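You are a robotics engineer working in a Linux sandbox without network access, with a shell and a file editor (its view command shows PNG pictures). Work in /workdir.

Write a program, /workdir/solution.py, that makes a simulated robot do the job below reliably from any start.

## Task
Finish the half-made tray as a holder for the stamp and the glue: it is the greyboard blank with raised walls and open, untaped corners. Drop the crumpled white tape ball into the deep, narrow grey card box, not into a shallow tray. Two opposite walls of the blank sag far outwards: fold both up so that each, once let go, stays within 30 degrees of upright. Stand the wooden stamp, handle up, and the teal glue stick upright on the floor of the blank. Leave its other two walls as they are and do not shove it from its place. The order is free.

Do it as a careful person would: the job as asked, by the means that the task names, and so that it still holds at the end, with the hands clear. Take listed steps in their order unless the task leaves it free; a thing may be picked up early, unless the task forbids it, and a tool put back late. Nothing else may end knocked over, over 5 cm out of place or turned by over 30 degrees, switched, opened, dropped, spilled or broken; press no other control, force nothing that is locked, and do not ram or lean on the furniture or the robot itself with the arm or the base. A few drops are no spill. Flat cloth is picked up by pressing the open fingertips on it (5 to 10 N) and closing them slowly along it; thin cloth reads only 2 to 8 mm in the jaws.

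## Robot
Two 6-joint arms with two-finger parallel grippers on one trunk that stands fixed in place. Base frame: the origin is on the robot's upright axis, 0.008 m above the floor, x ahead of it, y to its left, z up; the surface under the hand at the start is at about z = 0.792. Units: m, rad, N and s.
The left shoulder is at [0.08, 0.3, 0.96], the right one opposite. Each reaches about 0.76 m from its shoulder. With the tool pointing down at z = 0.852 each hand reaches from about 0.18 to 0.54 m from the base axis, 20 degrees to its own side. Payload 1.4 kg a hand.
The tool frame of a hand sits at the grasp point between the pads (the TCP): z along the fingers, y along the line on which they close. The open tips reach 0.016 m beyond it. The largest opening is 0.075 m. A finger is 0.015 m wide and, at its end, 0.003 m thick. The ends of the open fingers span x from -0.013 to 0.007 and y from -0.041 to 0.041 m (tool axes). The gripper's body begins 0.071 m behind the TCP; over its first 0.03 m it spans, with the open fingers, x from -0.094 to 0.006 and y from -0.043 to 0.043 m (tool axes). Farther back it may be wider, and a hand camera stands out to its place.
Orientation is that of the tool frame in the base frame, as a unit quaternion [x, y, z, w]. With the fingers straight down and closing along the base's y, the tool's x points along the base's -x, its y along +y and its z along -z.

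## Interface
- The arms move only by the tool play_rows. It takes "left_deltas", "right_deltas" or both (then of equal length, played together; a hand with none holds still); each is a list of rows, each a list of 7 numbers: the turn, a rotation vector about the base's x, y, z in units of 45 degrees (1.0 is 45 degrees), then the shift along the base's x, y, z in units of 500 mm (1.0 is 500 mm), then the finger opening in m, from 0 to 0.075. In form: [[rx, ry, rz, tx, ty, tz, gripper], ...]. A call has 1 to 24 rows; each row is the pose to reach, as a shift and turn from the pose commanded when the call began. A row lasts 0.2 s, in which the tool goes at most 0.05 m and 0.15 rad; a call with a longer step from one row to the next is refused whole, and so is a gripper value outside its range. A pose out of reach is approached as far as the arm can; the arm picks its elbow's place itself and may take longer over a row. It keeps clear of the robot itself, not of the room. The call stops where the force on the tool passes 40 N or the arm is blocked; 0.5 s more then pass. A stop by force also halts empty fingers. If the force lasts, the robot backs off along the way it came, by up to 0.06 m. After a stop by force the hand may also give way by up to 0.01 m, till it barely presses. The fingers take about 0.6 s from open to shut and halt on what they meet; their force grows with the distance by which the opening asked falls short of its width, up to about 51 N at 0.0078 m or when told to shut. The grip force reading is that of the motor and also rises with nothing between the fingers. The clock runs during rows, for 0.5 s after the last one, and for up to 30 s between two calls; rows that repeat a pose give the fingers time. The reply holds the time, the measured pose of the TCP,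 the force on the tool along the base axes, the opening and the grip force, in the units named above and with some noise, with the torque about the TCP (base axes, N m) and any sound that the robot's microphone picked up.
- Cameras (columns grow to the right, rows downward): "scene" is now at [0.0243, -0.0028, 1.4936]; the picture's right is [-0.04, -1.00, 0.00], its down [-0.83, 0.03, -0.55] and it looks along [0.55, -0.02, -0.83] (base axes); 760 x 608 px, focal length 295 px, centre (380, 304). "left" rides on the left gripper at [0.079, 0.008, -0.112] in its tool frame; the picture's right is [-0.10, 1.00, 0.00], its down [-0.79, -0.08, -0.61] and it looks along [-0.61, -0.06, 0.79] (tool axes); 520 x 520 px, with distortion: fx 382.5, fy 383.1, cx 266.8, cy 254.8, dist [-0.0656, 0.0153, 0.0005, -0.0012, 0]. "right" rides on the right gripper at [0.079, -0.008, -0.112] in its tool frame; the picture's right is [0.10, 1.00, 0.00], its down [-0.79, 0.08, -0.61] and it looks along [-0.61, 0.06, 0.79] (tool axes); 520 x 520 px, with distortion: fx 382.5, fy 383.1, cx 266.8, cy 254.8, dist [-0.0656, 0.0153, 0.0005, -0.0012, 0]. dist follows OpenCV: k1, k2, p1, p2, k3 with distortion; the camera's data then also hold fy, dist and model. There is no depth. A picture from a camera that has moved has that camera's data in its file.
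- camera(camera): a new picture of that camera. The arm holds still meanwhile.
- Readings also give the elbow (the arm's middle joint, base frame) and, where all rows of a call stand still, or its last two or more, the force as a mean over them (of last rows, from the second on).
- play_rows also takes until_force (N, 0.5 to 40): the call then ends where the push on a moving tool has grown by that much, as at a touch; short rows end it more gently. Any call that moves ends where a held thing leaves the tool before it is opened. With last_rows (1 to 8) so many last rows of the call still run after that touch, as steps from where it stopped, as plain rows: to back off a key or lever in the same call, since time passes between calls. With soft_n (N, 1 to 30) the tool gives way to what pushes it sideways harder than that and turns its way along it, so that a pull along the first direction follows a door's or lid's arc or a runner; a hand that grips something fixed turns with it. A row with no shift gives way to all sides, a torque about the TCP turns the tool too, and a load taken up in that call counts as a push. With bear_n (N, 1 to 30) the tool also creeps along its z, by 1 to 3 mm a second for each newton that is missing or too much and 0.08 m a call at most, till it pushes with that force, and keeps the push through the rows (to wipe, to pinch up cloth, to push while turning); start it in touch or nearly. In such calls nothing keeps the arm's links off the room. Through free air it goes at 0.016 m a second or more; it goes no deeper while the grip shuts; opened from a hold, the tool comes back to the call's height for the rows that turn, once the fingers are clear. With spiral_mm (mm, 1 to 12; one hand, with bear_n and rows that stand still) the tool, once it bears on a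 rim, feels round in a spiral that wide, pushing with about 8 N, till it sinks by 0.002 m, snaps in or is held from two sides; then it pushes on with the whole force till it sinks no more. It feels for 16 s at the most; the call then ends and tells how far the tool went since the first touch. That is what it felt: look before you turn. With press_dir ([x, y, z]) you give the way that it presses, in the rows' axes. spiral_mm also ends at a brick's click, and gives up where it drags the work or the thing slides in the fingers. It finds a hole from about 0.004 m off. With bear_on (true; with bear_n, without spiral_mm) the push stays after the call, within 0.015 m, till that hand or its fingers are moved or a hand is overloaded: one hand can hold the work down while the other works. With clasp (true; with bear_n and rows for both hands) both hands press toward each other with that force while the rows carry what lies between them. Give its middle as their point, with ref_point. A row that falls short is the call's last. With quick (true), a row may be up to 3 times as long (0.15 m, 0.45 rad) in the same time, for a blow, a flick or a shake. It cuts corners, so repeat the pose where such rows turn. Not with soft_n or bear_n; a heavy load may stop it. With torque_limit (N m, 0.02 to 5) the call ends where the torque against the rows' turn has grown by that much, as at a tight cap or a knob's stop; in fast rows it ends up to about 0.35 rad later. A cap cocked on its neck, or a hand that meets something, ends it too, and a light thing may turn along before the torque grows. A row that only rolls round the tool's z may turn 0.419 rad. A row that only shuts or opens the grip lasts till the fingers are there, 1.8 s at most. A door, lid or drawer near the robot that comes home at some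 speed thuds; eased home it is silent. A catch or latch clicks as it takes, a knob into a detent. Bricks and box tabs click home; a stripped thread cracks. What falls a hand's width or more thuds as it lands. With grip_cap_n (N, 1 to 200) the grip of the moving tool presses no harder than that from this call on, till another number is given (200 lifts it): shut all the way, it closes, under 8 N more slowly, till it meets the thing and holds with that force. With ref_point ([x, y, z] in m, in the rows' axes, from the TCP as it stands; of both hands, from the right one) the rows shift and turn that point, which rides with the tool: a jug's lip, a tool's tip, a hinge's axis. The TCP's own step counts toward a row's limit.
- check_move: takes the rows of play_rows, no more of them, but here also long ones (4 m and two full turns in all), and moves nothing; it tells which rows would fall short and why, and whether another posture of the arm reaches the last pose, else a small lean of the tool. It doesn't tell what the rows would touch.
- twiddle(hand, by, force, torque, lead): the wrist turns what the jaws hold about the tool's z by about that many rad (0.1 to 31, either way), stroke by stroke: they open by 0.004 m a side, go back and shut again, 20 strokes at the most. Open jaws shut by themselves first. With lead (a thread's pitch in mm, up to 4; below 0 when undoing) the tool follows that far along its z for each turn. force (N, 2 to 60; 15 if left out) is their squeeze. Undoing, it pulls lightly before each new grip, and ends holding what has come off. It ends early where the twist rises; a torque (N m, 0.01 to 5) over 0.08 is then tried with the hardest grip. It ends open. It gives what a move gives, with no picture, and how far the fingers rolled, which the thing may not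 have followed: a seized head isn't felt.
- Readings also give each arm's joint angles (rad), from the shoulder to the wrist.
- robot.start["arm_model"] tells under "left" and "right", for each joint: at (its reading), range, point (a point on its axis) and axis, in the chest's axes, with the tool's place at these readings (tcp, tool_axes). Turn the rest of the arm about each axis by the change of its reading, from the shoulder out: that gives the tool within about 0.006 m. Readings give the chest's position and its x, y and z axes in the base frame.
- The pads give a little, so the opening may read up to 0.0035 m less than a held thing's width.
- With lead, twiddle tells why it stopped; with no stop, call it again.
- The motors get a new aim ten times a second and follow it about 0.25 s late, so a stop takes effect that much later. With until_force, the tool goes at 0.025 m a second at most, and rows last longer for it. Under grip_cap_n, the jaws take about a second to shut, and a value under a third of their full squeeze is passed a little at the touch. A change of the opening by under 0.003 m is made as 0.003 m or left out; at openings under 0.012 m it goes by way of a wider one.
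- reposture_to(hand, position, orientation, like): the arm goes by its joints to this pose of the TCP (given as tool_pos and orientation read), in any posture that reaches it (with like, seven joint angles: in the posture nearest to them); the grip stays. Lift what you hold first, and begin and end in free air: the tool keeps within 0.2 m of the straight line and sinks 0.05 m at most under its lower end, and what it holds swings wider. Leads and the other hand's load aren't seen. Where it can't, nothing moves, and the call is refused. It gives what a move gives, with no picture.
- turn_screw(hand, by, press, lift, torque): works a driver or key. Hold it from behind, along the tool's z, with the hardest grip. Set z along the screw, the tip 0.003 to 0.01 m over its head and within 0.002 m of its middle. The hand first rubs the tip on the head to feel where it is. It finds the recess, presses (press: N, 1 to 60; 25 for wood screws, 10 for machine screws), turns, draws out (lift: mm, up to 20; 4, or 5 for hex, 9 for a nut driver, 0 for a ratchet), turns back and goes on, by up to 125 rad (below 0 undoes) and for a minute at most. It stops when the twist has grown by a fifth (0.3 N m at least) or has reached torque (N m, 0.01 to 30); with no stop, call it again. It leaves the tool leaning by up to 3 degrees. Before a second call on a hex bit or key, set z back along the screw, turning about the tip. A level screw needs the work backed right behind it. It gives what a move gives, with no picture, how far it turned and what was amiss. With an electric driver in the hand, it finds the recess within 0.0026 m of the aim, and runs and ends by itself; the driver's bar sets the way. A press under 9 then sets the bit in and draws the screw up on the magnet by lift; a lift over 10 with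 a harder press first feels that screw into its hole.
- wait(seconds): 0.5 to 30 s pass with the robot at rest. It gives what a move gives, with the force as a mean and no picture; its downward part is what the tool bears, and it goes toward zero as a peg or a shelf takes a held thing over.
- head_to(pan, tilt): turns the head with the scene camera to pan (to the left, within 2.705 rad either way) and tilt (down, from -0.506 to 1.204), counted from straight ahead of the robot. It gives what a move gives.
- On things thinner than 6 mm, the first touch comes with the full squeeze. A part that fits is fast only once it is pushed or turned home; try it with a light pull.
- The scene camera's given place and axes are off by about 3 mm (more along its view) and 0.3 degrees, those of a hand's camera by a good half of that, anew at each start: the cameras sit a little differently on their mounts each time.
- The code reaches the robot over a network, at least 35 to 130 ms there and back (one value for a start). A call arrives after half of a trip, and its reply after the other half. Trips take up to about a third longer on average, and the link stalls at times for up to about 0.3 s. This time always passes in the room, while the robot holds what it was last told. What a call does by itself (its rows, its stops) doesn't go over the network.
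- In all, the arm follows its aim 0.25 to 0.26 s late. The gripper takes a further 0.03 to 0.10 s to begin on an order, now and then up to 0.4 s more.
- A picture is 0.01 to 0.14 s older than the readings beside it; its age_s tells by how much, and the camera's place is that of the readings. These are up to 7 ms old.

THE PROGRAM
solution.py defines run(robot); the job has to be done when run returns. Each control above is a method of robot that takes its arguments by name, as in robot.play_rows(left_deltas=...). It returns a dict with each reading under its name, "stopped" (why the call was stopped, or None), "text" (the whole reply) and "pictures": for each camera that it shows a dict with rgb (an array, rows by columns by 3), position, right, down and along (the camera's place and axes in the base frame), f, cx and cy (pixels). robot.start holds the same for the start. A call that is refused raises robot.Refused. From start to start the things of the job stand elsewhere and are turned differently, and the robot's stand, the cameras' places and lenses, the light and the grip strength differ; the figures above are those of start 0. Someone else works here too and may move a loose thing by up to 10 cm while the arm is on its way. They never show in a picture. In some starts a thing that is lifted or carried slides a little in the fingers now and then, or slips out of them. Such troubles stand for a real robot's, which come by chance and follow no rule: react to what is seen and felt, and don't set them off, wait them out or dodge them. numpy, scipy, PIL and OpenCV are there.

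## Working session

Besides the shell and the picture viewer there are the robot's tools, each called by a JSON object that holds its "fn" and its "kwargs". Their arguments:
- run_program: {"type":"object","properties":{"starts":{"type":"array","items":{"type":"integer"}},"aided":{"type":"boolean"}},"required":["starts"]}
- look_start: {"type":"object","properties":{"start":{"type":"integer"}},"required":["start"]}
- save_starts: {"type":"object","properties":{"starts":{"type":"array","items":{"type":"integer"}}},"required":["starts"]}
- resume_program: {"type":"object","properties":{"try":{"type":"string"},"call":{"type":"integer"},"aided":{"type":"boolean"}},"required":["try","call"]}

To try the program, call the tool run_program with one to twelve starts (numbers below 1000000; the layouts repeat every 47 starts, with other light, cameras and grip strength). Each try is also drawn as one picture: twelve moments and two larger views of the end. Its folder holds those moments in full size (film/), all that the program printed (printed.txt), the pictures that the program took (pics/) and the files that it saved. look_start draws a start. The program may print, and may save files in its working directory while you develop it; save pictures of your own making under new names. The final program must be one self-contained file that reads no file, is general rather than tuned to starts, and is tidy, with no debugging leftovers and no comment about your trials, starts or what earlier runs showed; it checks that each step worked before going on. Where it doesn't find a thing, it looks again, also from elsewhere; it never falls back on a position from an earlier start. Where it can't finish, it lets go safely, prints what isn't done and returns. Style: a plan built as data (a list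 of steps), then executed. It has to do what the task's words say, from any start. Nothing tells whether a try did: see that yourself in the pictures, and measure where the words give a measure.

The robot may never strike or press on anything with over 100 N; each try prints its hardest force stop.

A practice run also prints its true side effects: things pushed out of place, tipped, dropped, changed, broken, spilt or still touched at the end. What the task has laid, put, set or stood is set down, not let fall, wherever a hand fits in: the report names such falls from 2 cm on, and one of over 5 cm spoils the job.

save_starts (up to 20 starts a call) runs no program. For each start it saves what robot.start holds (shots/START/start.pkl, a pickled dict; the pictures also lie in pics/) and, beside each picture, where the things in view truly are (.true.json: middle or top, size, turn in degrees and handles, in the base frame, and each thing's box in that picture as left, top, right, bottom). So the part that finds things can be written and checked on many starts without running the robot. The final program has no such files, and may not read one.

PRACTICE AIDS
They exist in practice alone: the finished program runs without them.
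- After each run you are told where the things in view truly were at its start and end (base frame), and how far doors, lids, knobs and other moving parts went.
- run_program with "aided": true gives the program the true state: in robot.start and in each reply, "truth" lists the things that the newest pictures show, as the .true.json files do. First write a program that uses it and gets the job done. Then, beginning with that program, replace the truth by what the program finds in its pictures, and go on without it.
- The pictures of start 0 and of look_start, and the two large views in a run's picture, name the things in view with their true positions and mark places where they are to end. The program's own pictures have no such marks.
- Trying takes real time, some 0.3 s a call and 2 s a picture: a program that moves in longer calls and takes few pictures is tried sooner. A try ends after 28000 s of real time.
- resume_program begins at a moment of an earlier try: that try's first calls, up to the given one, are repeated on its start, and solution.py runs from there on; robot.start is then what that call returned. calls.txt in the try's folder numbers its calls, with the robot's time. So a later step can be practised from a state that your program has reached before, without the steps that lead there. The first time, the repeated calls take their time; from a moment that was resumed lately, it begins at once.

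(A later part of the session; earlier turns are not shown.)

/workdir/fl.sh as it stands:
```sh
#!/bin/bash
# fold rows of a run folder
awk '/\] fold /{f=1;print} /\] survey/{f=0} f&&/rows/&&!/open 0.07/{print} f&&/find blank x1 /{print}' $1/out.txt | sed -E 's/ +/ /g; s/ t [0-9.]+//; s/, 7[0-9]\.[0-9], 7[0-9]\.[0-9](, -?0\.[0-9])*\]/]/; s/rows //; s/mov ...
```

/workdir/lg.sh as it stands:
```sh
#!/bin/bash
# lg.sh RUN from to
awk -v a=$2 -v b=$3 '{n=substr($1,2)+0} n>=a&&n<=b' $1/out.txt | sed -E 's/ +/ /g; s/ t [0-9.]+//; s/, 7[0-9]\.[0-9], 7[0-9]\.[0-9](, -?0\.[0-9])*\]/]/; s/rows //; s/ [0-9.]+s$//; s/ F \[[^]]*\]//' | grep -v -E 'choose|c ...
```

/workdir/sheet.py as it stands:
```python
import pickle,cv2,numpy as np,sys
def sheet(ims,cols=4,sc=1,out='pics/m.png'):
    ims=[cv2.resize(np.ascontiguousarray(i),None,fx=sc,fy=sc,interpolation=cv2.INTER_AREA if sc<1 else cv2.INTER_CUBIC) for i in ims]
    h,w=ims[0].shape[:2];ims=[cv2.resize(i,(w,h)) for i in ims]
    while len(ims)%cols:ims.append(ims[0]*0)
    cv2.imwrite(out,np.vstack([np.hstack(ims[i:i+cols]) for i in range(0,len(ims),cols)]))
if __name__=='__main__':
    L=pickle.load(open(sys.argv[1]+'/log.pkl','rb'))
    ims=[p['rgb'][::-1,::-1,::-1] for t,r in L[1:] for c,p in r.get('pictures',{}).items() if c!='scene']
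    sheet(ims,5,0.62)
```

{"fn": "run_program", "kwargs": {"starts": [3,46,20,4], "aided": true}}

```text
start 3: the program ran to its end; ended at 607 s after 309 calls; force stops 0; side effects: none; picture: runs/020_start3/film.png
truly, at the start (base frame, m): crumpled tape ball middle [0.59, -0.085, 0.818], turned -95.0 degrees; deep card box middle [0.631, 0.054, 0.824], turned -160.0 degrees; blank wall middle [0.581, -0.147, 0.806], turned to 39.2 degrees (shut 0.0, open 90.0); blank wall middle [0.597, -0.023, 0.806], turned to 39.2 degrees (shut 0.0, open 90.0); lot stamp middle [0.616, -0.273, 0.831], turned -136.0 degrees; greyboard blank middle [0.589, -0.085, 0.795], turned -97.0 degrees; glue stick middle [0.501, 0.025, 0.842], turned 7.0 degrees; cream card strip middle [0.583, 0.375, 0.796], turned -95.0 degrees; cream card strip middle [0.59, 0.349, 0.794], turned -95.0 degrees; white card strip middle [0.508, 0.494, 0.794], turned -95.0 degrees; blank wall middle [0.535, -0.078, 0.811], turned to 73.1 degrees (shut 0.0, open 90.0); tape roll middle [0.608, -0.502, 0.866], turned to -0.0 degrees (shut 0.0, open 360.0); cream card strip middle [0.656, 0.391, 0.794], turned -95.0 degrees; tape dispenser middle [0.605, -0.534, 0.841], turned -95.0 degrees; grey card tray middle [0.552, 0.563, 0.812], turned 173.0 degrees; cream card strip middle [0.558, 0.568, 0.796], turned 156.0 degrees
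truly, at the end (base frame, m): crumpled tape ball middle [0.639, 0.062, 0.818], turned -71.0 degrees; deep card box middle [0.631, 0.054, 0.824], turned -160.0 degrees; blank wall middle [0.589, -0.141, 0.812], turned to 76.9 degrees (shut 0.0, open 90.0); blank wall middle [0.604, -0.035, 0.812], turned to 77.8 degrees (shut 0.0, open 90.0); lot stamp middle [0.588, -0.113, 0.833], turned 171.0 degrees; greyboard blank middle [0.596, -0.088, 0.795], turned -98.0 degrees; glue stick middle [0.749, -0.121, 0.842], turned 107.0 degrees; grey card tray middle [0.132, -0.611, 0.67], turned 7.0 degrees; grey card tray middle [0.176, -0.692, 0.644], turned -104.0 degrees; grey card tray middle [0.146, -0.666, 0.625], turned 41.0 degrees; grey card tray middle [0.161, -0.768, 0.679], turned -144.0 degrees; grey card tray middle [0.046, -0.719, 0.658], turned -165.0 degrees; white card strip middle [0.508, 0.494, 0.794], turned -95.0 degrees; tape strip end middle [0.601, -0.582, 0.877], turned -95.0 degrees; tape strip middle [0.598, -0.612, 0.877], turned -95.0 degrees; grey card tray middle [0.175, -0.658, 0.581], turned 61.0 degrees
truly, parts that move: blank wall turns from 0 (shut) to 90 (open) degrees: 39.2 at the start, 38.6 to 39.2 on the way, 38.6 at the end; blank wall turns from 0 (shut) to 90 (open) degrees: 39.2 at the start, 38.8 to 39.2 on the way, 38.8 at the end; blank wall turns from 0 (shut) to 90 (open) degrees: 73.1 at the start, 73.1 to 73.4 on the way, 73.4 at the end; tape roll turns from 0 (shut) to 360 (open) degrees: -0 at the start, -0 to -0 on the way, -0 at the end; blank wall turns from 0 (shut) to 90 (open) degrees: 73.1 at the start, 73.1 to 73.4 on the way, 73.4 at the end; blank wall turns from 0 (shut) to 90 (open) degrees: 0 at the start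, 0 to 0 on the way, 0 at the end; blank wall turns from 0 (shut) to 90 (open) degrees: 0 at the start, 0 to 0 on the way, 0 at the end; blank wall turns from 0 (shut) to 90 (open) degrees: -0.1 at the start, -0.1 to -0.1 on the way, -0.1 at the end
Trouble: a pose is out of the left arm's reach.
Trouble: the stamp is not in the fingers.
Trouble: the glue is not in the fingers.
Trouble: the glue is not where it was.
Trouble: there is no way to move the stamp.
Trouble: there is no way to move the stamp.
Trouble: there is no way to move the stamp.
Trouble: the blank is not where it was.
Trouble: the blank is not where it was.
Trouble: the blank is not where it was.
Trouble: the blank is not where it was.
Done: the tape ball is in the deep box
NOT done: the blank's right wall stays up
Done: the blank's left wall stays up
Done: the stamp stands in the blank
NOT done: the glue stick stands in the blank

start 46: the program ran to its end; ended at 506 s after 268 calls; force stops 0; side effects: none; picture: runs/020_start46/film.png
truly, at the start (base frame, m): crumpled tape ball middle [0.621, -0.125, 0.824], turned -94.0 degrees; deep card box middle [0.732, 0.073, 0.83], turned 94.0 degrees; blank wall middle [0.614, -0.187, 0.812], turned to 39.2 degrees (shut 0.0, open 90.0); blank wall middle [0.626, -0.062, 0.812], turned to 39.2 degrees (shut 0.0, open 90.0); lot stamp middle [0.694, -0.316, 0.838], turned 120.0 degrees; greyboard blank middle [0.62, -0.125, 0.801], turned -96.0 degrees; glue stick middle [0.606, 0.072, 0.849], turned -106.0 degrees; white card strip middle [0.522, 0.451, 0.801], turned -94.0 degrees; cream card strip middle [0.6, 0.334, 0.802], turned -94.0 degrees; cream card strip middle [0.607, 0.309, 0.801], turned -94.0 degrees;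 blank wall middle [0.565, -0.119, 0.818], turned to 73.1 degrees (shut 0.0, open 90.0); white card strip middle [0.635, 0.404, 0.802], turned -94.0 degrees; grey card tray middle [0.563, 0.522, 0.819], turned 174.0 degrees; cream card strip middle [0.672, 0.353, 0.801], turned -94.0 degrees; cream card strip middle [0.569, 0.526, 0.803], turned 157.0 degrees; blank wall middle [0.674, -0.13, 0.818], turned to 73.1 degrees (shut 0.0, open 90.0)
truly, at the end (base frame, m): crumpled tape ball middle [0.62, -0.125, 0.824], turned -93.0 degrees; deep card box middle [0.732, 0.073, 0.83], turned 94.0 degrees; blank wall middle [0.616, -0.18, 0.818], turned to 75.8 degrees (shut 0.0, open 90.0); blank wall middle [0.628, -0.073, 0.818], turned to 75.3 degrees (shut 0.0, open 90.0); lot stamp middle [0.509, -0.354, 0.838], turned 121.0 degrees; greyboard blank middle [0.622, -0.127, 0.801], turned -96.0 degrees; glue stick middle [0.568, 0.117, 0.849], turned 62.0 degrees; white card strip middle [0.522, 0.451, 0.801], turned -94.0 degrees; grey card tray middle [-0.017, -0.6, 0.666], turned -139.0 degrees; grey card tray middle [0.179, -0.665, 0.677], turned 8.0 degrees; grey card tray middle [0.046, -0.679, 0.656], turned 24.0 degrees; grey card tray middle [0.563, 0.522, 0.819], turned 174.0 degrees; cream card strip middle [0.569, 0.526, 0.803], turned 157.0 degrees; grey card tray middle [0.096, -0.775, 0.665], turned -163.0 degrees; grey card tray middle [0.105, -0.658, 0.615], turned -57.0 degrees; grey card tray middle [-0.018, -0.656, 0.622], turned 85.0 degrees
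truly, parts that move: blank wall turns from 0 (shut) to 90 (open) degrees: 39.2 at the start, 39.2 to 39.2 on the way, 39.2 at the end; blank wall turns from 0 (shut) to 90 (open) degrees: 39.2 at the start, 39.2 to 39.2 on the way, 39.2 at the end; blank wall turns from 0 (shut) to 90 (open) degrees: 73.1 at the start, 73.1 to 73.1 on the way, 73.1 at the end; blank wall turns from 0 (shut) to 90 (open) degrees: 73.1 at the start, 73.1 to 73.1 on the way, 73.1 at the end; tape roll turns from 0 (shut) to 360 (open) degrees: -0 at the start, -0 to -0 on the way, -0 at the end; blank wall turns from 0 (shut) to 90 (open) degrees: 0 at the start, 0 to 0 on the way, 0 at the end; blank wall turns from 0 (shut) to 90 (open) degrees: -0.1 at the start, -0.1 to -0.1 on the way, -0.1 at the end; blank wall turns from 0 (shut) to 90 (open) degrees: 35.2 at the start, 35.2 to 35.2 on the way, 35.2 at the end
Trouble: there is no way to move the ball.
Trouble: there is no way to move the ball.
Trouble: there is no way to move the ball.
Trouble: there is no way to move the ball.
Trouble: the stamp is not in the fingers.
Trouble: there is no way to move the stamp.
Trouble: there is no way to move the stamp.
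Trouble: the glue is not in the fingers.
Trouble: the glue is not in the fingers.
Trouble: there is no way to move the ball.
Trouble: there is no way to move the ball.
Trouble: there is no way to move the ball.
Trouble: there is no way to move the ball.
Trouble: there is no way to move the stamp.
Trouble: there is no way to move the stamp.
Trouble: there is no way to move the stamp.
Trouble: there is no way to move the stamp.
Trouble: there is no way to move the glue.
Trouble: there is no way to move the glue.
Trouble: there is no way to move the glue.
Trouble: there is no way to move the glue.
NOT done: the tape ball is in the deep box
Done: the blank's right wall stays up
Done: the blank's left wall stays up
NOT done: the stamp stands in the blank
NOT done: the glue stick stands in the blank

start 20: the program ran to its end; ended at 446 s after 243 calls; force stops 0; side effects: none; picture: runs/020_start20/film.png
truly, at the start (base frame, m): crumpled tape ball middle [0.555, -0.084, 0.816], turned -90.0 degrees; deep card box middle [0.586, 0.169, 0.823], turned -126.0 degrees; blank wall middle [0.551, -0.147, 0.804], turned to 39.2 degrees (shut 0.0, open 90.0); blank wall middle [0.556, -0.021, 0.804], turned to 39.2 degrees (shut 0.0, open 90.0); lot stamp middle [0.695, -0.191, 0.83], turned -146.0 degrees; greyboard blank middle [0.554, -0.084, 0.793], turned -92.0 degrees; glue stick middle [0.472, 0.03, 0.841], turned -179.0 degrees; cream card strip middle [0.516, 0.348, 0.793], turned -90.0 degrees; cream card strip middle [0.507, 0.373, 0.794], turned -90.0 degrees; white card strip middle [0.423, 0.485, 0.793], turned -90.0 degrees; white card strip middle [0.538, 0.444, 0.794], turned -90.0 degrees; cream card strip middle [0.578,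 0.396, 0.793], turned -90.0 degrees; blank wall middle [0.499, -0.082, 0.81], turned to 73.1 degrees (shut 0.0, open 90.0); grey card tray middle [0.46, 0.559, 0.811], turned 178.0 degrees; cream card strip middle [0.466, 0.563, 0.795], turned 161.0 degrees; tape roll middle [0.609, -0.498, 0.865], turned to -0.0 degrees (shut 0.0, open 360.0)
truly, at the end (base frame, m): crumpled tape ball middle [0.588, 0.17, 0.816], turned -97.0 degrees; deep card box middle [0.586, 0.169, 0.823], turned -126.0 degrees; blank wall middle [0.56, -0.135, 0.811], turned to 77.3 degrees (shut 0.0, open 90.0); blank wall middle [0.56, -0.028, 0.811], turned to 76.3 degrees (shut 0.0, open 90.0); lot stamp middle [0.559, -0.107, 0.832], turned -180.0 degrees; greyboard blank middle [0.56, -0.082, 0.793], turned -90.0 degrees; glue stick middle [0.537, -0.058, 0.843], turned 60.0 degrees; white card strip middle [0.423, 0.485, 0.793], turned -90.0 degrees; grey card tray middle [0.46, 0.559, 0.811], turned 178.0 degrees; cream card strip middle [0.466, 0.563, 0.795], turned 161.0 degrees; grey card tray middle [0.144, -0.649, 0.669], turned 12.0 degrees; grey card strip middle [0.484, 0.658, 0.809], turned -164.0 degrees; white card strip middle [0.485, 0.666, 0.812], turned -171.0 degrees; white card strip middle [0.484, 0.659, 0.803], turned -177.0 degrees; white card strip middle [0.485, 0.668, 0.81], turned -176.0 degrees; white card strip middle [0.484, 0.657, 0.799], turned -178.0 degrees
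truly, parts that move: blank wall turns from 0 (shut) to 90 (open) degrees: 39.2 at the start, 38.8 to 39.2 on the way, 38.8 at the end; blank wall turns from 0 (shut) to 90 (open) degrees: 39.2 at the start, 38.8 to 76.3 on the way, 76.3 at the end; blank wall turns from 0 (shut) to 90 (open) degrees: 73.1 at the start, 73.1 to 73.3 on the way, 73.3 at the end; tape roll turns from 0 (shut) to 360 (open) degrees: -0 at the start, -0 to -0 on the way, -0 at the end; blank wall turns from 0 (shut) to 90 (open) degrees: 73.1 at the start, 73.1 to 73.8 on the way, 73.8 at the end; blank wall turns from 0 (shut) to 90 (open) degrees: 0 at the start, 0 to 0 on the way, 0 at the end; blank wall turns from 0 (shut) to 90 (open) degrees: 0 at the start, 0 to 0 on the way, 0 at the end; blank wall turns from 0 (shut) to 90 (open) degrees: -0.1 at the start, -0.1 to -0.1 on the way, -0.1 at the end
Trouble: the ball is not in the fingers.
Trouble: the stamp is not in the fingers.
Trouble: a pose is out of the right arm's reach.
Done: the tape ball is in the deep box
Done: the blank's right wall stays up
Done: the blank's left wall stays up
Done: the stamp stands in the blank
Done: the glue stick stands in the blank

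start 4: the program ran to its end; ended at 370 s after 203 calls; force stops 0; side effects: none; picture: runs/020_start4/film.png
truly, at the start (base frame, m): crumpled tape ball middle [0.55, -0.102, 0.819], turned -93.0 degrees; deep card box middle [0.661, 0.095, 0.825], turned 160.0 degrees; blank wall middle [0.543, -0.165, 0.807], turned to 39.2 degrees (shut 0.0, open 90.0); blank wall middle [0.554, -0.04, 0.807], turned to 39.2 degrees (shut 0.0, open 90.0); lot stamp middle [0.618, -0.199, 0.832], turned 45.0 degrees; greyboard blank middle [0.549, -0.102, 0.796], turned -95.0 degrees; glue stick middle [0.46, 0.125, 0.843], turned 123.0 degrees; cream card strip middle [0.525, 0.357, 0.797], turned -93.0 degrees; cream card strip middle [0.533, 0.331, 0.796], turned -93.0 degrees; white card strip middle [0.446, 0.473, 0.796], turned -93.0 degrees; cream card strip middle [0.597, 0.376, 0.796], turned -93.0 degrees; blank wall middle [0.494, -0.097, 0.813], turned to 73.1 degrees (shut 0.0, open 90.0); grey card tray middle [0.487, 0.544, 0.813], turned 175.0 degrees; cream card strip middle [0.493, 0.549, 0.798], turned 158.0 degrees; tape roll middle [0.583, -0.518, 0.867], turned to -0.0 degrees (shut 0.0, open 360.0); blank wall middle [0.603, -0.107, 0.813], turned to 73.1 degrees (shut 0.0, open 90.0)
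truly, at the end (base frame, m): crumpled tape ball middle [0.673, 0.097, 0.819], turned -123.0 degrees; deep card box middle [0.659, 0.093, 0.825], turned 158.0 degrees; blank wall middle [0.547, -0.124, 0.813], turned to 76.9 degrees (shut 0.0, open 90.0); blank wall middle [0.556, -0.018, 0.813], turned to 77.4 degrees (shut 0.0, open 90.0); lot stamp middle [0.55, -0.084, 0.834], turned 15.0 degrees; greyboard blank middle [0.552, -0.071, 0.796], turned -95.0 degrees; glue stick middle [0.537, -0.045, 0.845], turned 66.0 degrees; white card strip middle [0.446, 0.473, 0.796], turned -93.0 degrees; grey card tray middle [0.111, -0.646, 0.672], turned 9.0 degrees; grey card tray middle [0.487, 0.544, 0.813], turned 175.0 degrees; tape roll middle [0.583, -0.518, 0.867], turned to -0.0 degrees (shut 0.0, open 360.0); tape strip end middle [0.579, -0.599, 0.878], turned -93.0 degrees; cream card strip middle [0.493, 0.549, 0.798], turned 158.0 degrees; tape strip middle [0.577, -0.629, 0.878], turned -93.0 degrees; tape dispenser middle [0.581, -0.55, 0.842], turned -93.0 degrees; grey card tray middle [0.158, -0.724, 0.645], turned -102.0 degrees
truly, parts that move: blank wall turns from 0 (shut) to 90 (open) degrees: 39.2 at the start, 39 to 39.2 on the way, 39 at the end; blank wall turns from 0 (shut) to 90 (open) degrees: 39.2 at the start, 39 to 39.2 on the way, 39 at the end; blank wall turns from 0 (shut) to 90 (open) degrees: 73.1 at the start, 73.1 to 73.2 on the way, 73.2 at the end; tape roll turns from 0 (shut) to 360 (open) degrees: -0 at the start, -0 to -0 on the way, -0 at the end; blank wall turns from 0 (shut) to 90 (open) degrees: 73.1 at the start, 73.1 to 73.2 on the way, 73.2 at the end; blank wall turns from 0 (shut) to 90 (open) degrees: 0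 at the start, 0 to 0 on the way, 0 at the end; blank wall turns from 0 (shut) to 90 (open) degrees: 0 at the start, 0 to 0 on the way, 0 at the end; blank wall turns from 0 (shut) to 90 (open) degrees: -0.1 at the start, -0.1 to -0.1 on the way, -0.1 at the end
Trouble: the ball is not in the fingers.
Trouble: the right arm stopped: stopped in row 4 (right hand): the held thing left the tool; the commanded pose is now the measured one.
Trouble: the stamp is not in the fingers.
Trouble: the glue is not in the fingers.
Done: the tape ball is in the deep box
Done: the blank's right wall stays up
Done: the blank's left wall stays up
Done: the stamp stands in the blank
Done: the glue stick stands in the blank
```

```bash
cd /workdir && cat > ev.sh <<'E'
#!/bin/bash
# ev.sh RUNDIR: events in one line
grep -E "TROUBLE|set_aside|\] pick|\] fold |DROP|set_down" $1/out.txt | sed -E 's/TROUBLE (there is |the )?/!/; s/ +$//' | cut -c1-38 | uniq | tr '\n' ';'; echo
E
cat > fd.sh <<'E'
#!/bin/bash
# fd.sh RUNDIR from to: finds only, compact
./lg.sh $1 $2 $3 220 | grep -E "find|look|survey|measure|MOVED|TROUBLE|arm \[" | sed -E 's/ at \[[^]]*\] moved \[[^]]*\]//; s/find //; s/\.[0-9]?([] ])/\1/g; s/ lean 0//; s/ tilt 0//' | awk '{k=$1;$1="";if(k!=p)printf "\n%s",k;p=k;printf "%s;",$0}'; echo
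E
chmod +x ev.sh fd.sh; ./fd.sh runs/020_start46 0 11; ./ev.sh runs/020_start4; ./fl.sh runs/020_start4 | sed -E 's/ F \[[^]]*\]//' | head -48
```

```text
[4] survey;
[5] blank x594 0.63 [73 39 73 39] err [ 8 -3 -1 ]; box x432 0.64 err [ 8 -2 0 ]; stamp x1566 0.65 err [ 9 -5 -0]; glue x648 0.55 err [ 9 -2 -0]; ball x1 0.52 err [ 9 -3 -2 ]; TROUBLE there is no way to move the ball;
[6] measure right;
[7] blank x5 0.71 [72 37 72 38] err [ 5 1 -1]; arm [ 0 -0 0] [-1 -0 1] table 799.3;
[8] look right ball;
[9] blank x1 0.70 [72 37 72 38] err [ 5 1 -1]; glue x1 0.64 err [ 4 -1 -1]; ball x1 0.38 err [ 4 -0 -2]; arm [ 0 -0 -0] [-1 -0 1] table 799.3; TROUBLE there is no way to move the ball; TROUBLE there is no way to move the ball;
[10] look right ball;
[11] blank x1 0.69 [72 37 72 38] err [ 5 1 -1]; glue x1 0.64 err [ 4 -1 -1]; ball x1 0.35 err [ 4 -2 -2]; arm [ 0 -0 -0] [-1 -0 1] table 799.3; TROUBLE there is no way to move the ball;
[5] pick ball;[17] DROP ball;[22] pick ball;[35] set_down right  box;[46] fold 3;[57] !right arm stopped: stopped in ro;[61] fold 3;[80] fold 1;[103] pick stamp;[113] DROP stamp;[118] pick stamp;[129] set_down right  blank;[141] pick glue;[151] DROP glue;[156] pick glue;[156] !no way to move the glue;[158] !no way to move the glue;[158] set_aside glue;[158] pick glue;[167] set_down left;[179] pick glue;[192] set_down left  blank;
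[46] fold 3
[49] right 3 [ 539.7 -156.5 871. ] open 0.0411 0.1 true [ 549. -102. 796.] y-95 t0 [39.0, 39.0]
[50] find blank x1 0.74 at [ 547.5 -102.8 813.5] err [-1.5 -0.8 0.8] tilt 0 0.1s
[51] right 3 [ 533.9 -165.2 841.6] open 0.0352 0.0 true [ 549. -102. 796.] y-95 t0 [39.0, 39.0]
[52] right 4 [ 533.3 -162.7 821. ] open 0.0352 0.0 true [ 549. -102. 796.] y-95 t0 [39.0, 39.0]
[53] right 1 [ 534.2 -164.5 821.6] open 0.0352 0.2 true [ 549. -102. 796.] y-95 t0 [39.0, 39.0]
[54] right 2 [ 534.4 -164.5 821.7] open 0.0263 0.0 true [ 549. -102. 796.] y-95 t0 [39.0, 39.0]
[55] right 2 [ 535.6 -154.2 822.1] open 0.0263 0.0 true [550. -97. 796.] y-95 t0 [40.0, 38.7]
[56] right 2 [ 535.7 -154. 822.8] open 0.017 4.2 true [551. -93. 796.] y-96 t0 [40.3, 38.7]
[57] right 4 [ 536.4 -151. 835.8] open 0.0 40.7 stopped in row 4 (right hand): the held thing left the tool; the commanded pose is
[58] right 2 [ 536.5 -151.2 835.8] open 0.0359 0.0 true [551. -74. 796.] y-95 t0 [37.6, 38.6]
[59] right 4 [ 518.7 -149.9 893.2] open 0.0359 0.0 true [551. -74. 796.] y-95 t0 [37.6, 38.6]
[60] right 14 [ 206.8 -511.5 994. ] open 0.0359 0.1 true [551. -74. 796.] y-95 t0 [37.6, 38.6]
[61] fold 3
[64] right 3 [ 554.4 -128.9 870.5] open 0.0599 0.1 true [551. -74. 796.] y-95 t0 [37.6, 38.6]
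[65] find blank x1 0.55 at [549.7 -73.4 813.5] err [-1.3 0.6 0.8] tilt 0 0.2s
[66] right 2 [ 548.5 -136.6 840.3] open 0.0389 0.0 true [551. -74. 796.] y-95 t0 [37.6, 38.6]
[67] right 5 [ 549.8 -135.6 821.5] open 0.0359 0.0 true [551. -74. 796.] y-95 t0 [37.6, 38.6]
[68] right 2 [ 549.5 -136.2 819.5] open 0.027 0.1 true [551. -74. 796.] y-95 t0 [37.6, 38.6]
[69] right 2 [ 551.9 -125.4 822.5] open 0.027 0.1 true [552. -67. 796.] y-94 t0 [40.2, 38.5]
[70] right 2 [ 552.5 -125.6 823. ] open 0.0178 4.4 true [552. -63. 796.] y-94 t0 [40.1, 38.5]
[71] right 4 [ 553. -119.8 839. ] open 0.0007 34.1 true [552. -73. 797.] y-95 t1 [88.9, 38.3]
[72] right 2 [ 553.2 -120.1 839.1] open 0.0007 34.2 true [552. -73. 797.] y-95 t1 [88.5, 38.3]
[73] right 1 [ 552.9 -121.8 837.5] open 0.0007 33.8 true [551. -73. 796.] y-95 t0 [89.3, 38.3]
[74] right 1 [ 552.7 -121.1 839.4] open 0.0007 34.5 true [551. -73. 797.] y-95 t1 [88.3, 38.3]
[75] right 2 [ 553. -120.8 839.7] open 0.0237 0.0 true [551. -72. 796.] y-94 t0 [76.8, 38.2]
[76] right 2 [ 551.4 -124.4 868.4] open 0.0237 0.1 true [551. -72. 796.] y-94 t0 [76.8, 38.2]
[80] fold 1
[83] right 4 [555.7 -12.4 866.7] open 0.0359 0.1 true [551. -72. 796.] y-94 t0 [76.8, 38.2]
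[84] find blank x1 0.70 at [548.6 -68.8 813.5] err [-2.4 3.2 0.8] tilt 0 0.2s
[85] right 2 [556.3 -0.7 846.3] open 0.0359 0.1 true [551. -72. 796.] y-94 t0 [76.8, 38.2]
[86] right 4 [554.6 -1.1 822.7] open 0.0359 0.0 true [551. -72. 796.] y-94 t0 [76.8, 38.2]
[87] right 1 [556.3 -0.3 823.8] open 0.0359 0.1 true [551. -72. 796.] y-94 t0 [76.8, 38.2]
[88] right 2 [556.4 0.1 824. ] open 0.0259 0.0 true [551. -72. 796.] y-94 t0 [76.8, 38.2]
[89] right 3 [553.9 -9.5 820.5] open 0.0259 0.3 true [550. -76. 796.] y-94 t0 [76.8, 38.4]
[90] right 1 [553.4 -10.2 820.4] open 0.0259 0.1 true [550. -77. 796.] y-94 t0 [76.8, 39.0]
[91] right 1 [554.2 -10.9 822.6] open 0.0259 0.0 true [550. -77. 796.] y-94 t0 [76.8, 39.4]
[92] right 2 [559.4 -10.5 834.1] open 0.0085 8.6 true [554. -80. 796.] y-95 t0 [76.7, 52.3]
[93] right 3 [561.1 -12.1 848.5] open 0.0007 12.1 true [557. -66. 799.] y-95 t4 [77.1, 86.6]
[94] right 2 [561.1 -12. 848.5] open 0.0007 11.7 true [557. -66. 799.] y-95 t4 [77.0, 86.5]
[95] right 2 [554.7 -14.6 843.4] open 0.0007 12.5 true [551. -70. 796.] y-95 t1 [77.0, 89.5]
[96] right 1 [554.1 -15.3 844.4] open 0.0007 12.7 true [550. -70. 797.] y-95 t1 [77.0, 88.8]
[97] right 1 [555.4 -14.3 846.6] open 0.0007 11.8 true [552. -69. 798.] y-95 t2 [77.0, 87.6]
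[98] right 2 [556.3 -13.9 847.9] open 0.0237 0.2 true [552. -71. 796.] y-95 t0 [77.0, 77.5]
[99] right 2 [555.9 -11.9 873.1] open 0.0237 0.1 true [552. -71. 796.] y-95 t0 [77.0, 77.5]
```

```bash
cd /workdir && ./ev.sh runs/020_start3; ./ev.sh runs/020_start20; ./ev.sh runs/020_start46 | sed -E 's/\[[0-9]+\] [^;]*ball;//g' | cut -c1-900
```

```text
[5] pick ball;[16] DROP ball;[17] set_down left;[27] pick ball;[39] set_down right  box;[50] fold 3;[69] fold 1;[93] pick stamp;[101] DROP stamp;[106] pick stamp;[116] set_down right  blank;[127] pick glue;[135] DROP glue;[140] pick glue;[144] !glue is not where it was;[148] pick glue;[148] !no way to move the glue;[153] !no way to move the glue;[153] set_aside glue;[153] pick glue;[160] set_down right;[176] pick glue;[186] set_down right  blank;[198] fold 3;[198] !no way to fold the wall;[198] set_aside glue;[198] pick glue;[206] set_down right;[218] fold 3;[218] !no way to fold the wall;[218] set_aside stamp;[218] pick stamp;[218] !no way to move the stamp;[220] !no way to move the stamp;[222] fold 3;[222] !no way to fold the wall;[222] set_aside stamp;[222] pick stamp;[222] !no way to move the stamp;[224] !no way to move the stamp;[226] fold 3;[226] !no way to fold the wall;[226] set_aside stamp;[226] pick stamp;[226] !no way to move the stamp;[228] !no way to move the stamp;[230] pick glue;[240] !blank is not where it was;[240] set_down right;[249] pick glue;[260] !blank is not where it was;[260] set_down right;[269] pick glue;[280] !blank is not where it was;[280] set_down right;[289] pick glue;[300] !blank is not where it was;[300] set_down right;
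[5] pick ball;[15] DROP ball;[20] pick ball;[30] set_down left  box;[41] fold 3;[64] fold 1;[84] pick stamp;[94] DROP stamp;[99] pick stamp;[111] set_down right  blank;[122] pick glue;[132] DROP glue;[133] set_down right;[146] pick glue;[146] !no way to move the glue;[148] !no way to move the glue;[148] set_aside glue;[148] pick glue;[157] set_down left;[171] pick glue;[182] set_down left  blank;[193] fold 3;[195] !no way to fold the wall;[195] set_aside stamp;[195] pick stamp;[204] set_down right;[220] pick stamp;[232] set_down right  blank;
[31] fold 3;[51] fold 1;[73] pick stamp;[73] !no way to move the stamp;[75] !no way to move the stamp;[75] set_aside stamp;[75] pick stamp;[84] DROP stamp;[87] !stamp is not in the fingers;[89] pick stamp;[89] !no way to move the stamp;[91] !no way to move the stamp;[91] set_aside stamp;[91] pick stamp;[98] set_down right;[109] pick stamp;[109] !no way to move the stamp;[111] !no way to move the stamp;[111] set_aside stamp;[111] pick stamp;[111] !no way to move the stamp;[113] !no way to move the stamp;[115] pick stamp;[115] !no way to move the stamp;[117] !no way to move the stamp;[117] set_aside stamp;[117] pick stamp;[117] !no way to move the stamp;[119] !no way to move the stamp;[121] pick glue;[121] !no way to move the glue;[136] DROP glue;[142] pick glue;[142] !no way to move the glue;[144] !no way to move the glue;[144] set_aside glue;[144] pick glue;[152] set_down left;[154] !glu
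```

```bash
cd /workdir && ./fd.sh runs/020_start3 139 148;  ./fd.sh runs/020_start3 184 198; ./fd.sh runs/020_start3 239 240; ./fd.sh runs/020_start20 181 195; python3 show.py runs/020_start3 144 197 240; cp pics/m.png pics/m1.png;  python3 show.py runs/020_start20 192; python3 -c "
import cv2,numpy as np;cv2.imwrite('pics/m.png',np.hstack([cv2.imread(f'pics/{i}.png') for i in ('m1','m')]))"
```

```text
[139] survey;
[140] blank x1 0.54 [72 77 73 76] err [ 1 4 -1]; box x1 0.54 err [ 1 5 -0]; stamp x1 0.65 err [-0 5 -0]; glue x1 0.02 err [-3 4 36] tilt 90; glue x1032 0.39 lean 90 err [ 4 7 -0] tilt 90; ball x1 0.64 err [ 2 3 -2];
[141] look right glue;
[142] box x1 0.51 err [ 1 7 -0]; glue x1 0.73 lean 90 err [ 2 2 -0] tilt 90; arm [-0 -1 -1 ] [-0 -1 4] table 793.9;
[143] MOVED glue stick [ 7 -57 0] yaw -5 tilt 90; look right glue;
[144] glue x1 0.08 lean 90 err [-5 62 -0] tilt 90; TROUBLE the glue is not where it was;
[147] survey;
[148] blank x1 0.56 [72 77 73 76] err [ 1 4 -1]; box x1 0.54 err [ 1 5 -0]; stamp x1 0.65 err [ 0 5 -0]; glue x1 0.02 lean 90 err [-2 50 -0] tilt 90; glue x1080 0.52 lean 90 err [ 2 5 -0] tilt 90; ball x1 0.64 err [ 2 3 -2]; TROUBLE there is no way to move the glue;

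[185] look right blank;
[186] glue x1 0.68 lean 75 err [2 3 2] tilt 70; stamp x1 0.74 err [ 4 7 -0]; blank x9 0.66 [72 75 73 76] err [ 1 5 -1]; arm [-0 -1 1] [-0 -1 4] table 793.9;
[188] look right blank;
[189] glue x1 0.56 lean 3 err [-0 10 6] tilt 4; blank x1 0.47 [72 75 73 76] err [-1 7 -1]; arm [-0 -1 2] [-0 -1 4] table 793.9;
[191] look right;
[192] glue x1 0.71 lean 1 err [0 9 5] tilt 3; blank x1 0.51 [72 75 73 76] err [ 0 7 -1]; stamp x1 0.61 err [ 2 10 -0]; arm [-0 -1 -2] [ 0 -1 4] table 793.9;
[195] look right blank glue;
[196] box x1 0.42 err [ 2 3 -0]; stamp x1 0.65 err [ 3 0 -0]; blank x9 0.64 [72 69 73 40 ] err [ 3 2 -1]; glue x1 0.73 err [ 3 -1 -0]; arm [-0 -1 1 ] [ 0 -1 4] table 793.9;
[197] survey;
[198] blank x1 0.33 [72 69 73 40 ] err [ 1 2 -1]; blank x748 0.44 [72 69 73 40 ] err [ 1 5 -1]; box x1 0.57 err [ 1 5 -0]; stamp x1 0.63 err [ 0 5 -0]; glue x1 0.48 err [ 1 4 -0]; glue x840 0.49 err [ 2 4 -1]; ball x1 0.64 err [ 2 3 -2]; TROUBLE there is no way to fold the wall;

[239] look right blank;
[240] glue x1 0.39 lean 16 err [-5 -0 3] tilt 16; box x1 0.61 err [ 1 -1 -0]; stamp x1 0.39 err [12 -4 -0]; blank x9 0.30 [73 71 73 49] err [ 4 -2 -1]; blank x462 0.44 [72 69 73 40 ] err [ 5 -2 -1]; TROUBLE the blank is not where it was;

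[181] look left blank;
[182] glue x1 0.67 lean 13 err [ 7 5 -4] tilt 15; blank x9 0.62 [73 72 73 49] err [ 8 -1 2]; arm [2 1 1] [-0 -2 -2] table 795.1;
[183] look left blank;
[184] glue x1 0.75 lean 1 err [ 6 1 -1] tilt 3; blank x1 0.10 [73 72 73 49] err [ 6 -5 2]; arm [2 1 1] [-0 -2 -2] table 795.1;
[186] look left;
[187] glue x1 0.47 lean 1 err [ 7 -0 -0] tilt 2; blank x1 0.55 [73 72 73 49] err [ 7 -4 2]; stamp x1 0.37 err [ 7 -3 1]; arm [2 1 3] [-0 -1 -2] table 795.1;
[190] look left blank glue;
[191] stamp x1 0.19 err [ 7 -7 1]; blank x9 0.46 [73 73 72 56 ] err [ 6 -3 2]; blank x638 0.46 [73 72 73 49] err [ 4 -1 2]; glue x1 0.76 err [5 3 1]; arm [2 1 2] [-0 -1 -2] table 795.1;
[192] survey;
[193] blank x1 0.42 [73 73 72 56 ] err [5 2 2]; blank x770 0.46 [73 73 72 56 ] err [-24 8 2]; box x1 0.37 err [2 2 2]; box x560 0.37 err [2 2 2]; stamp x1 0.64 err [6 3 1]; glue x1 0.49 err [5 2 1]; glue x912 0.54 err [6 2 0]; ball x1 0.54 err [6 3 1];
[194] look right blank;
[195] stamp x1 0.84 err [0 3 1]; glue x1 0.72 err [-3 2 1]; blank x9 0.70 [73 78 71 74] err [2 4 2]; arm [ 0 -2 -5] [1 1 1 ] table 795.1; TROUBLE there is no way to fold the wall;Traceback (most recent call last):
  File "/workdir/show.py", line 20, in <module>
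    sheet(ims,min(len(ims),4 if len(ims)<=8 else 5),0.8 if len(ims)<=4 else 0.62)
    ~~~~~^^^^^^^^^^^^^^^^^^^^^^^^^^^^^^^^^^^^^^^^^^^^^^^^^^^^^^^^^^^^^^^^^^^^^^^^
  File "/workdir/sheet.py", line 4, in sheet
    h,w=ims[0].shape[:2];ims=[cv2.resize(i,(w,h)) for i in ims]
        ~~~^^^
IndexError: list index out of range
```

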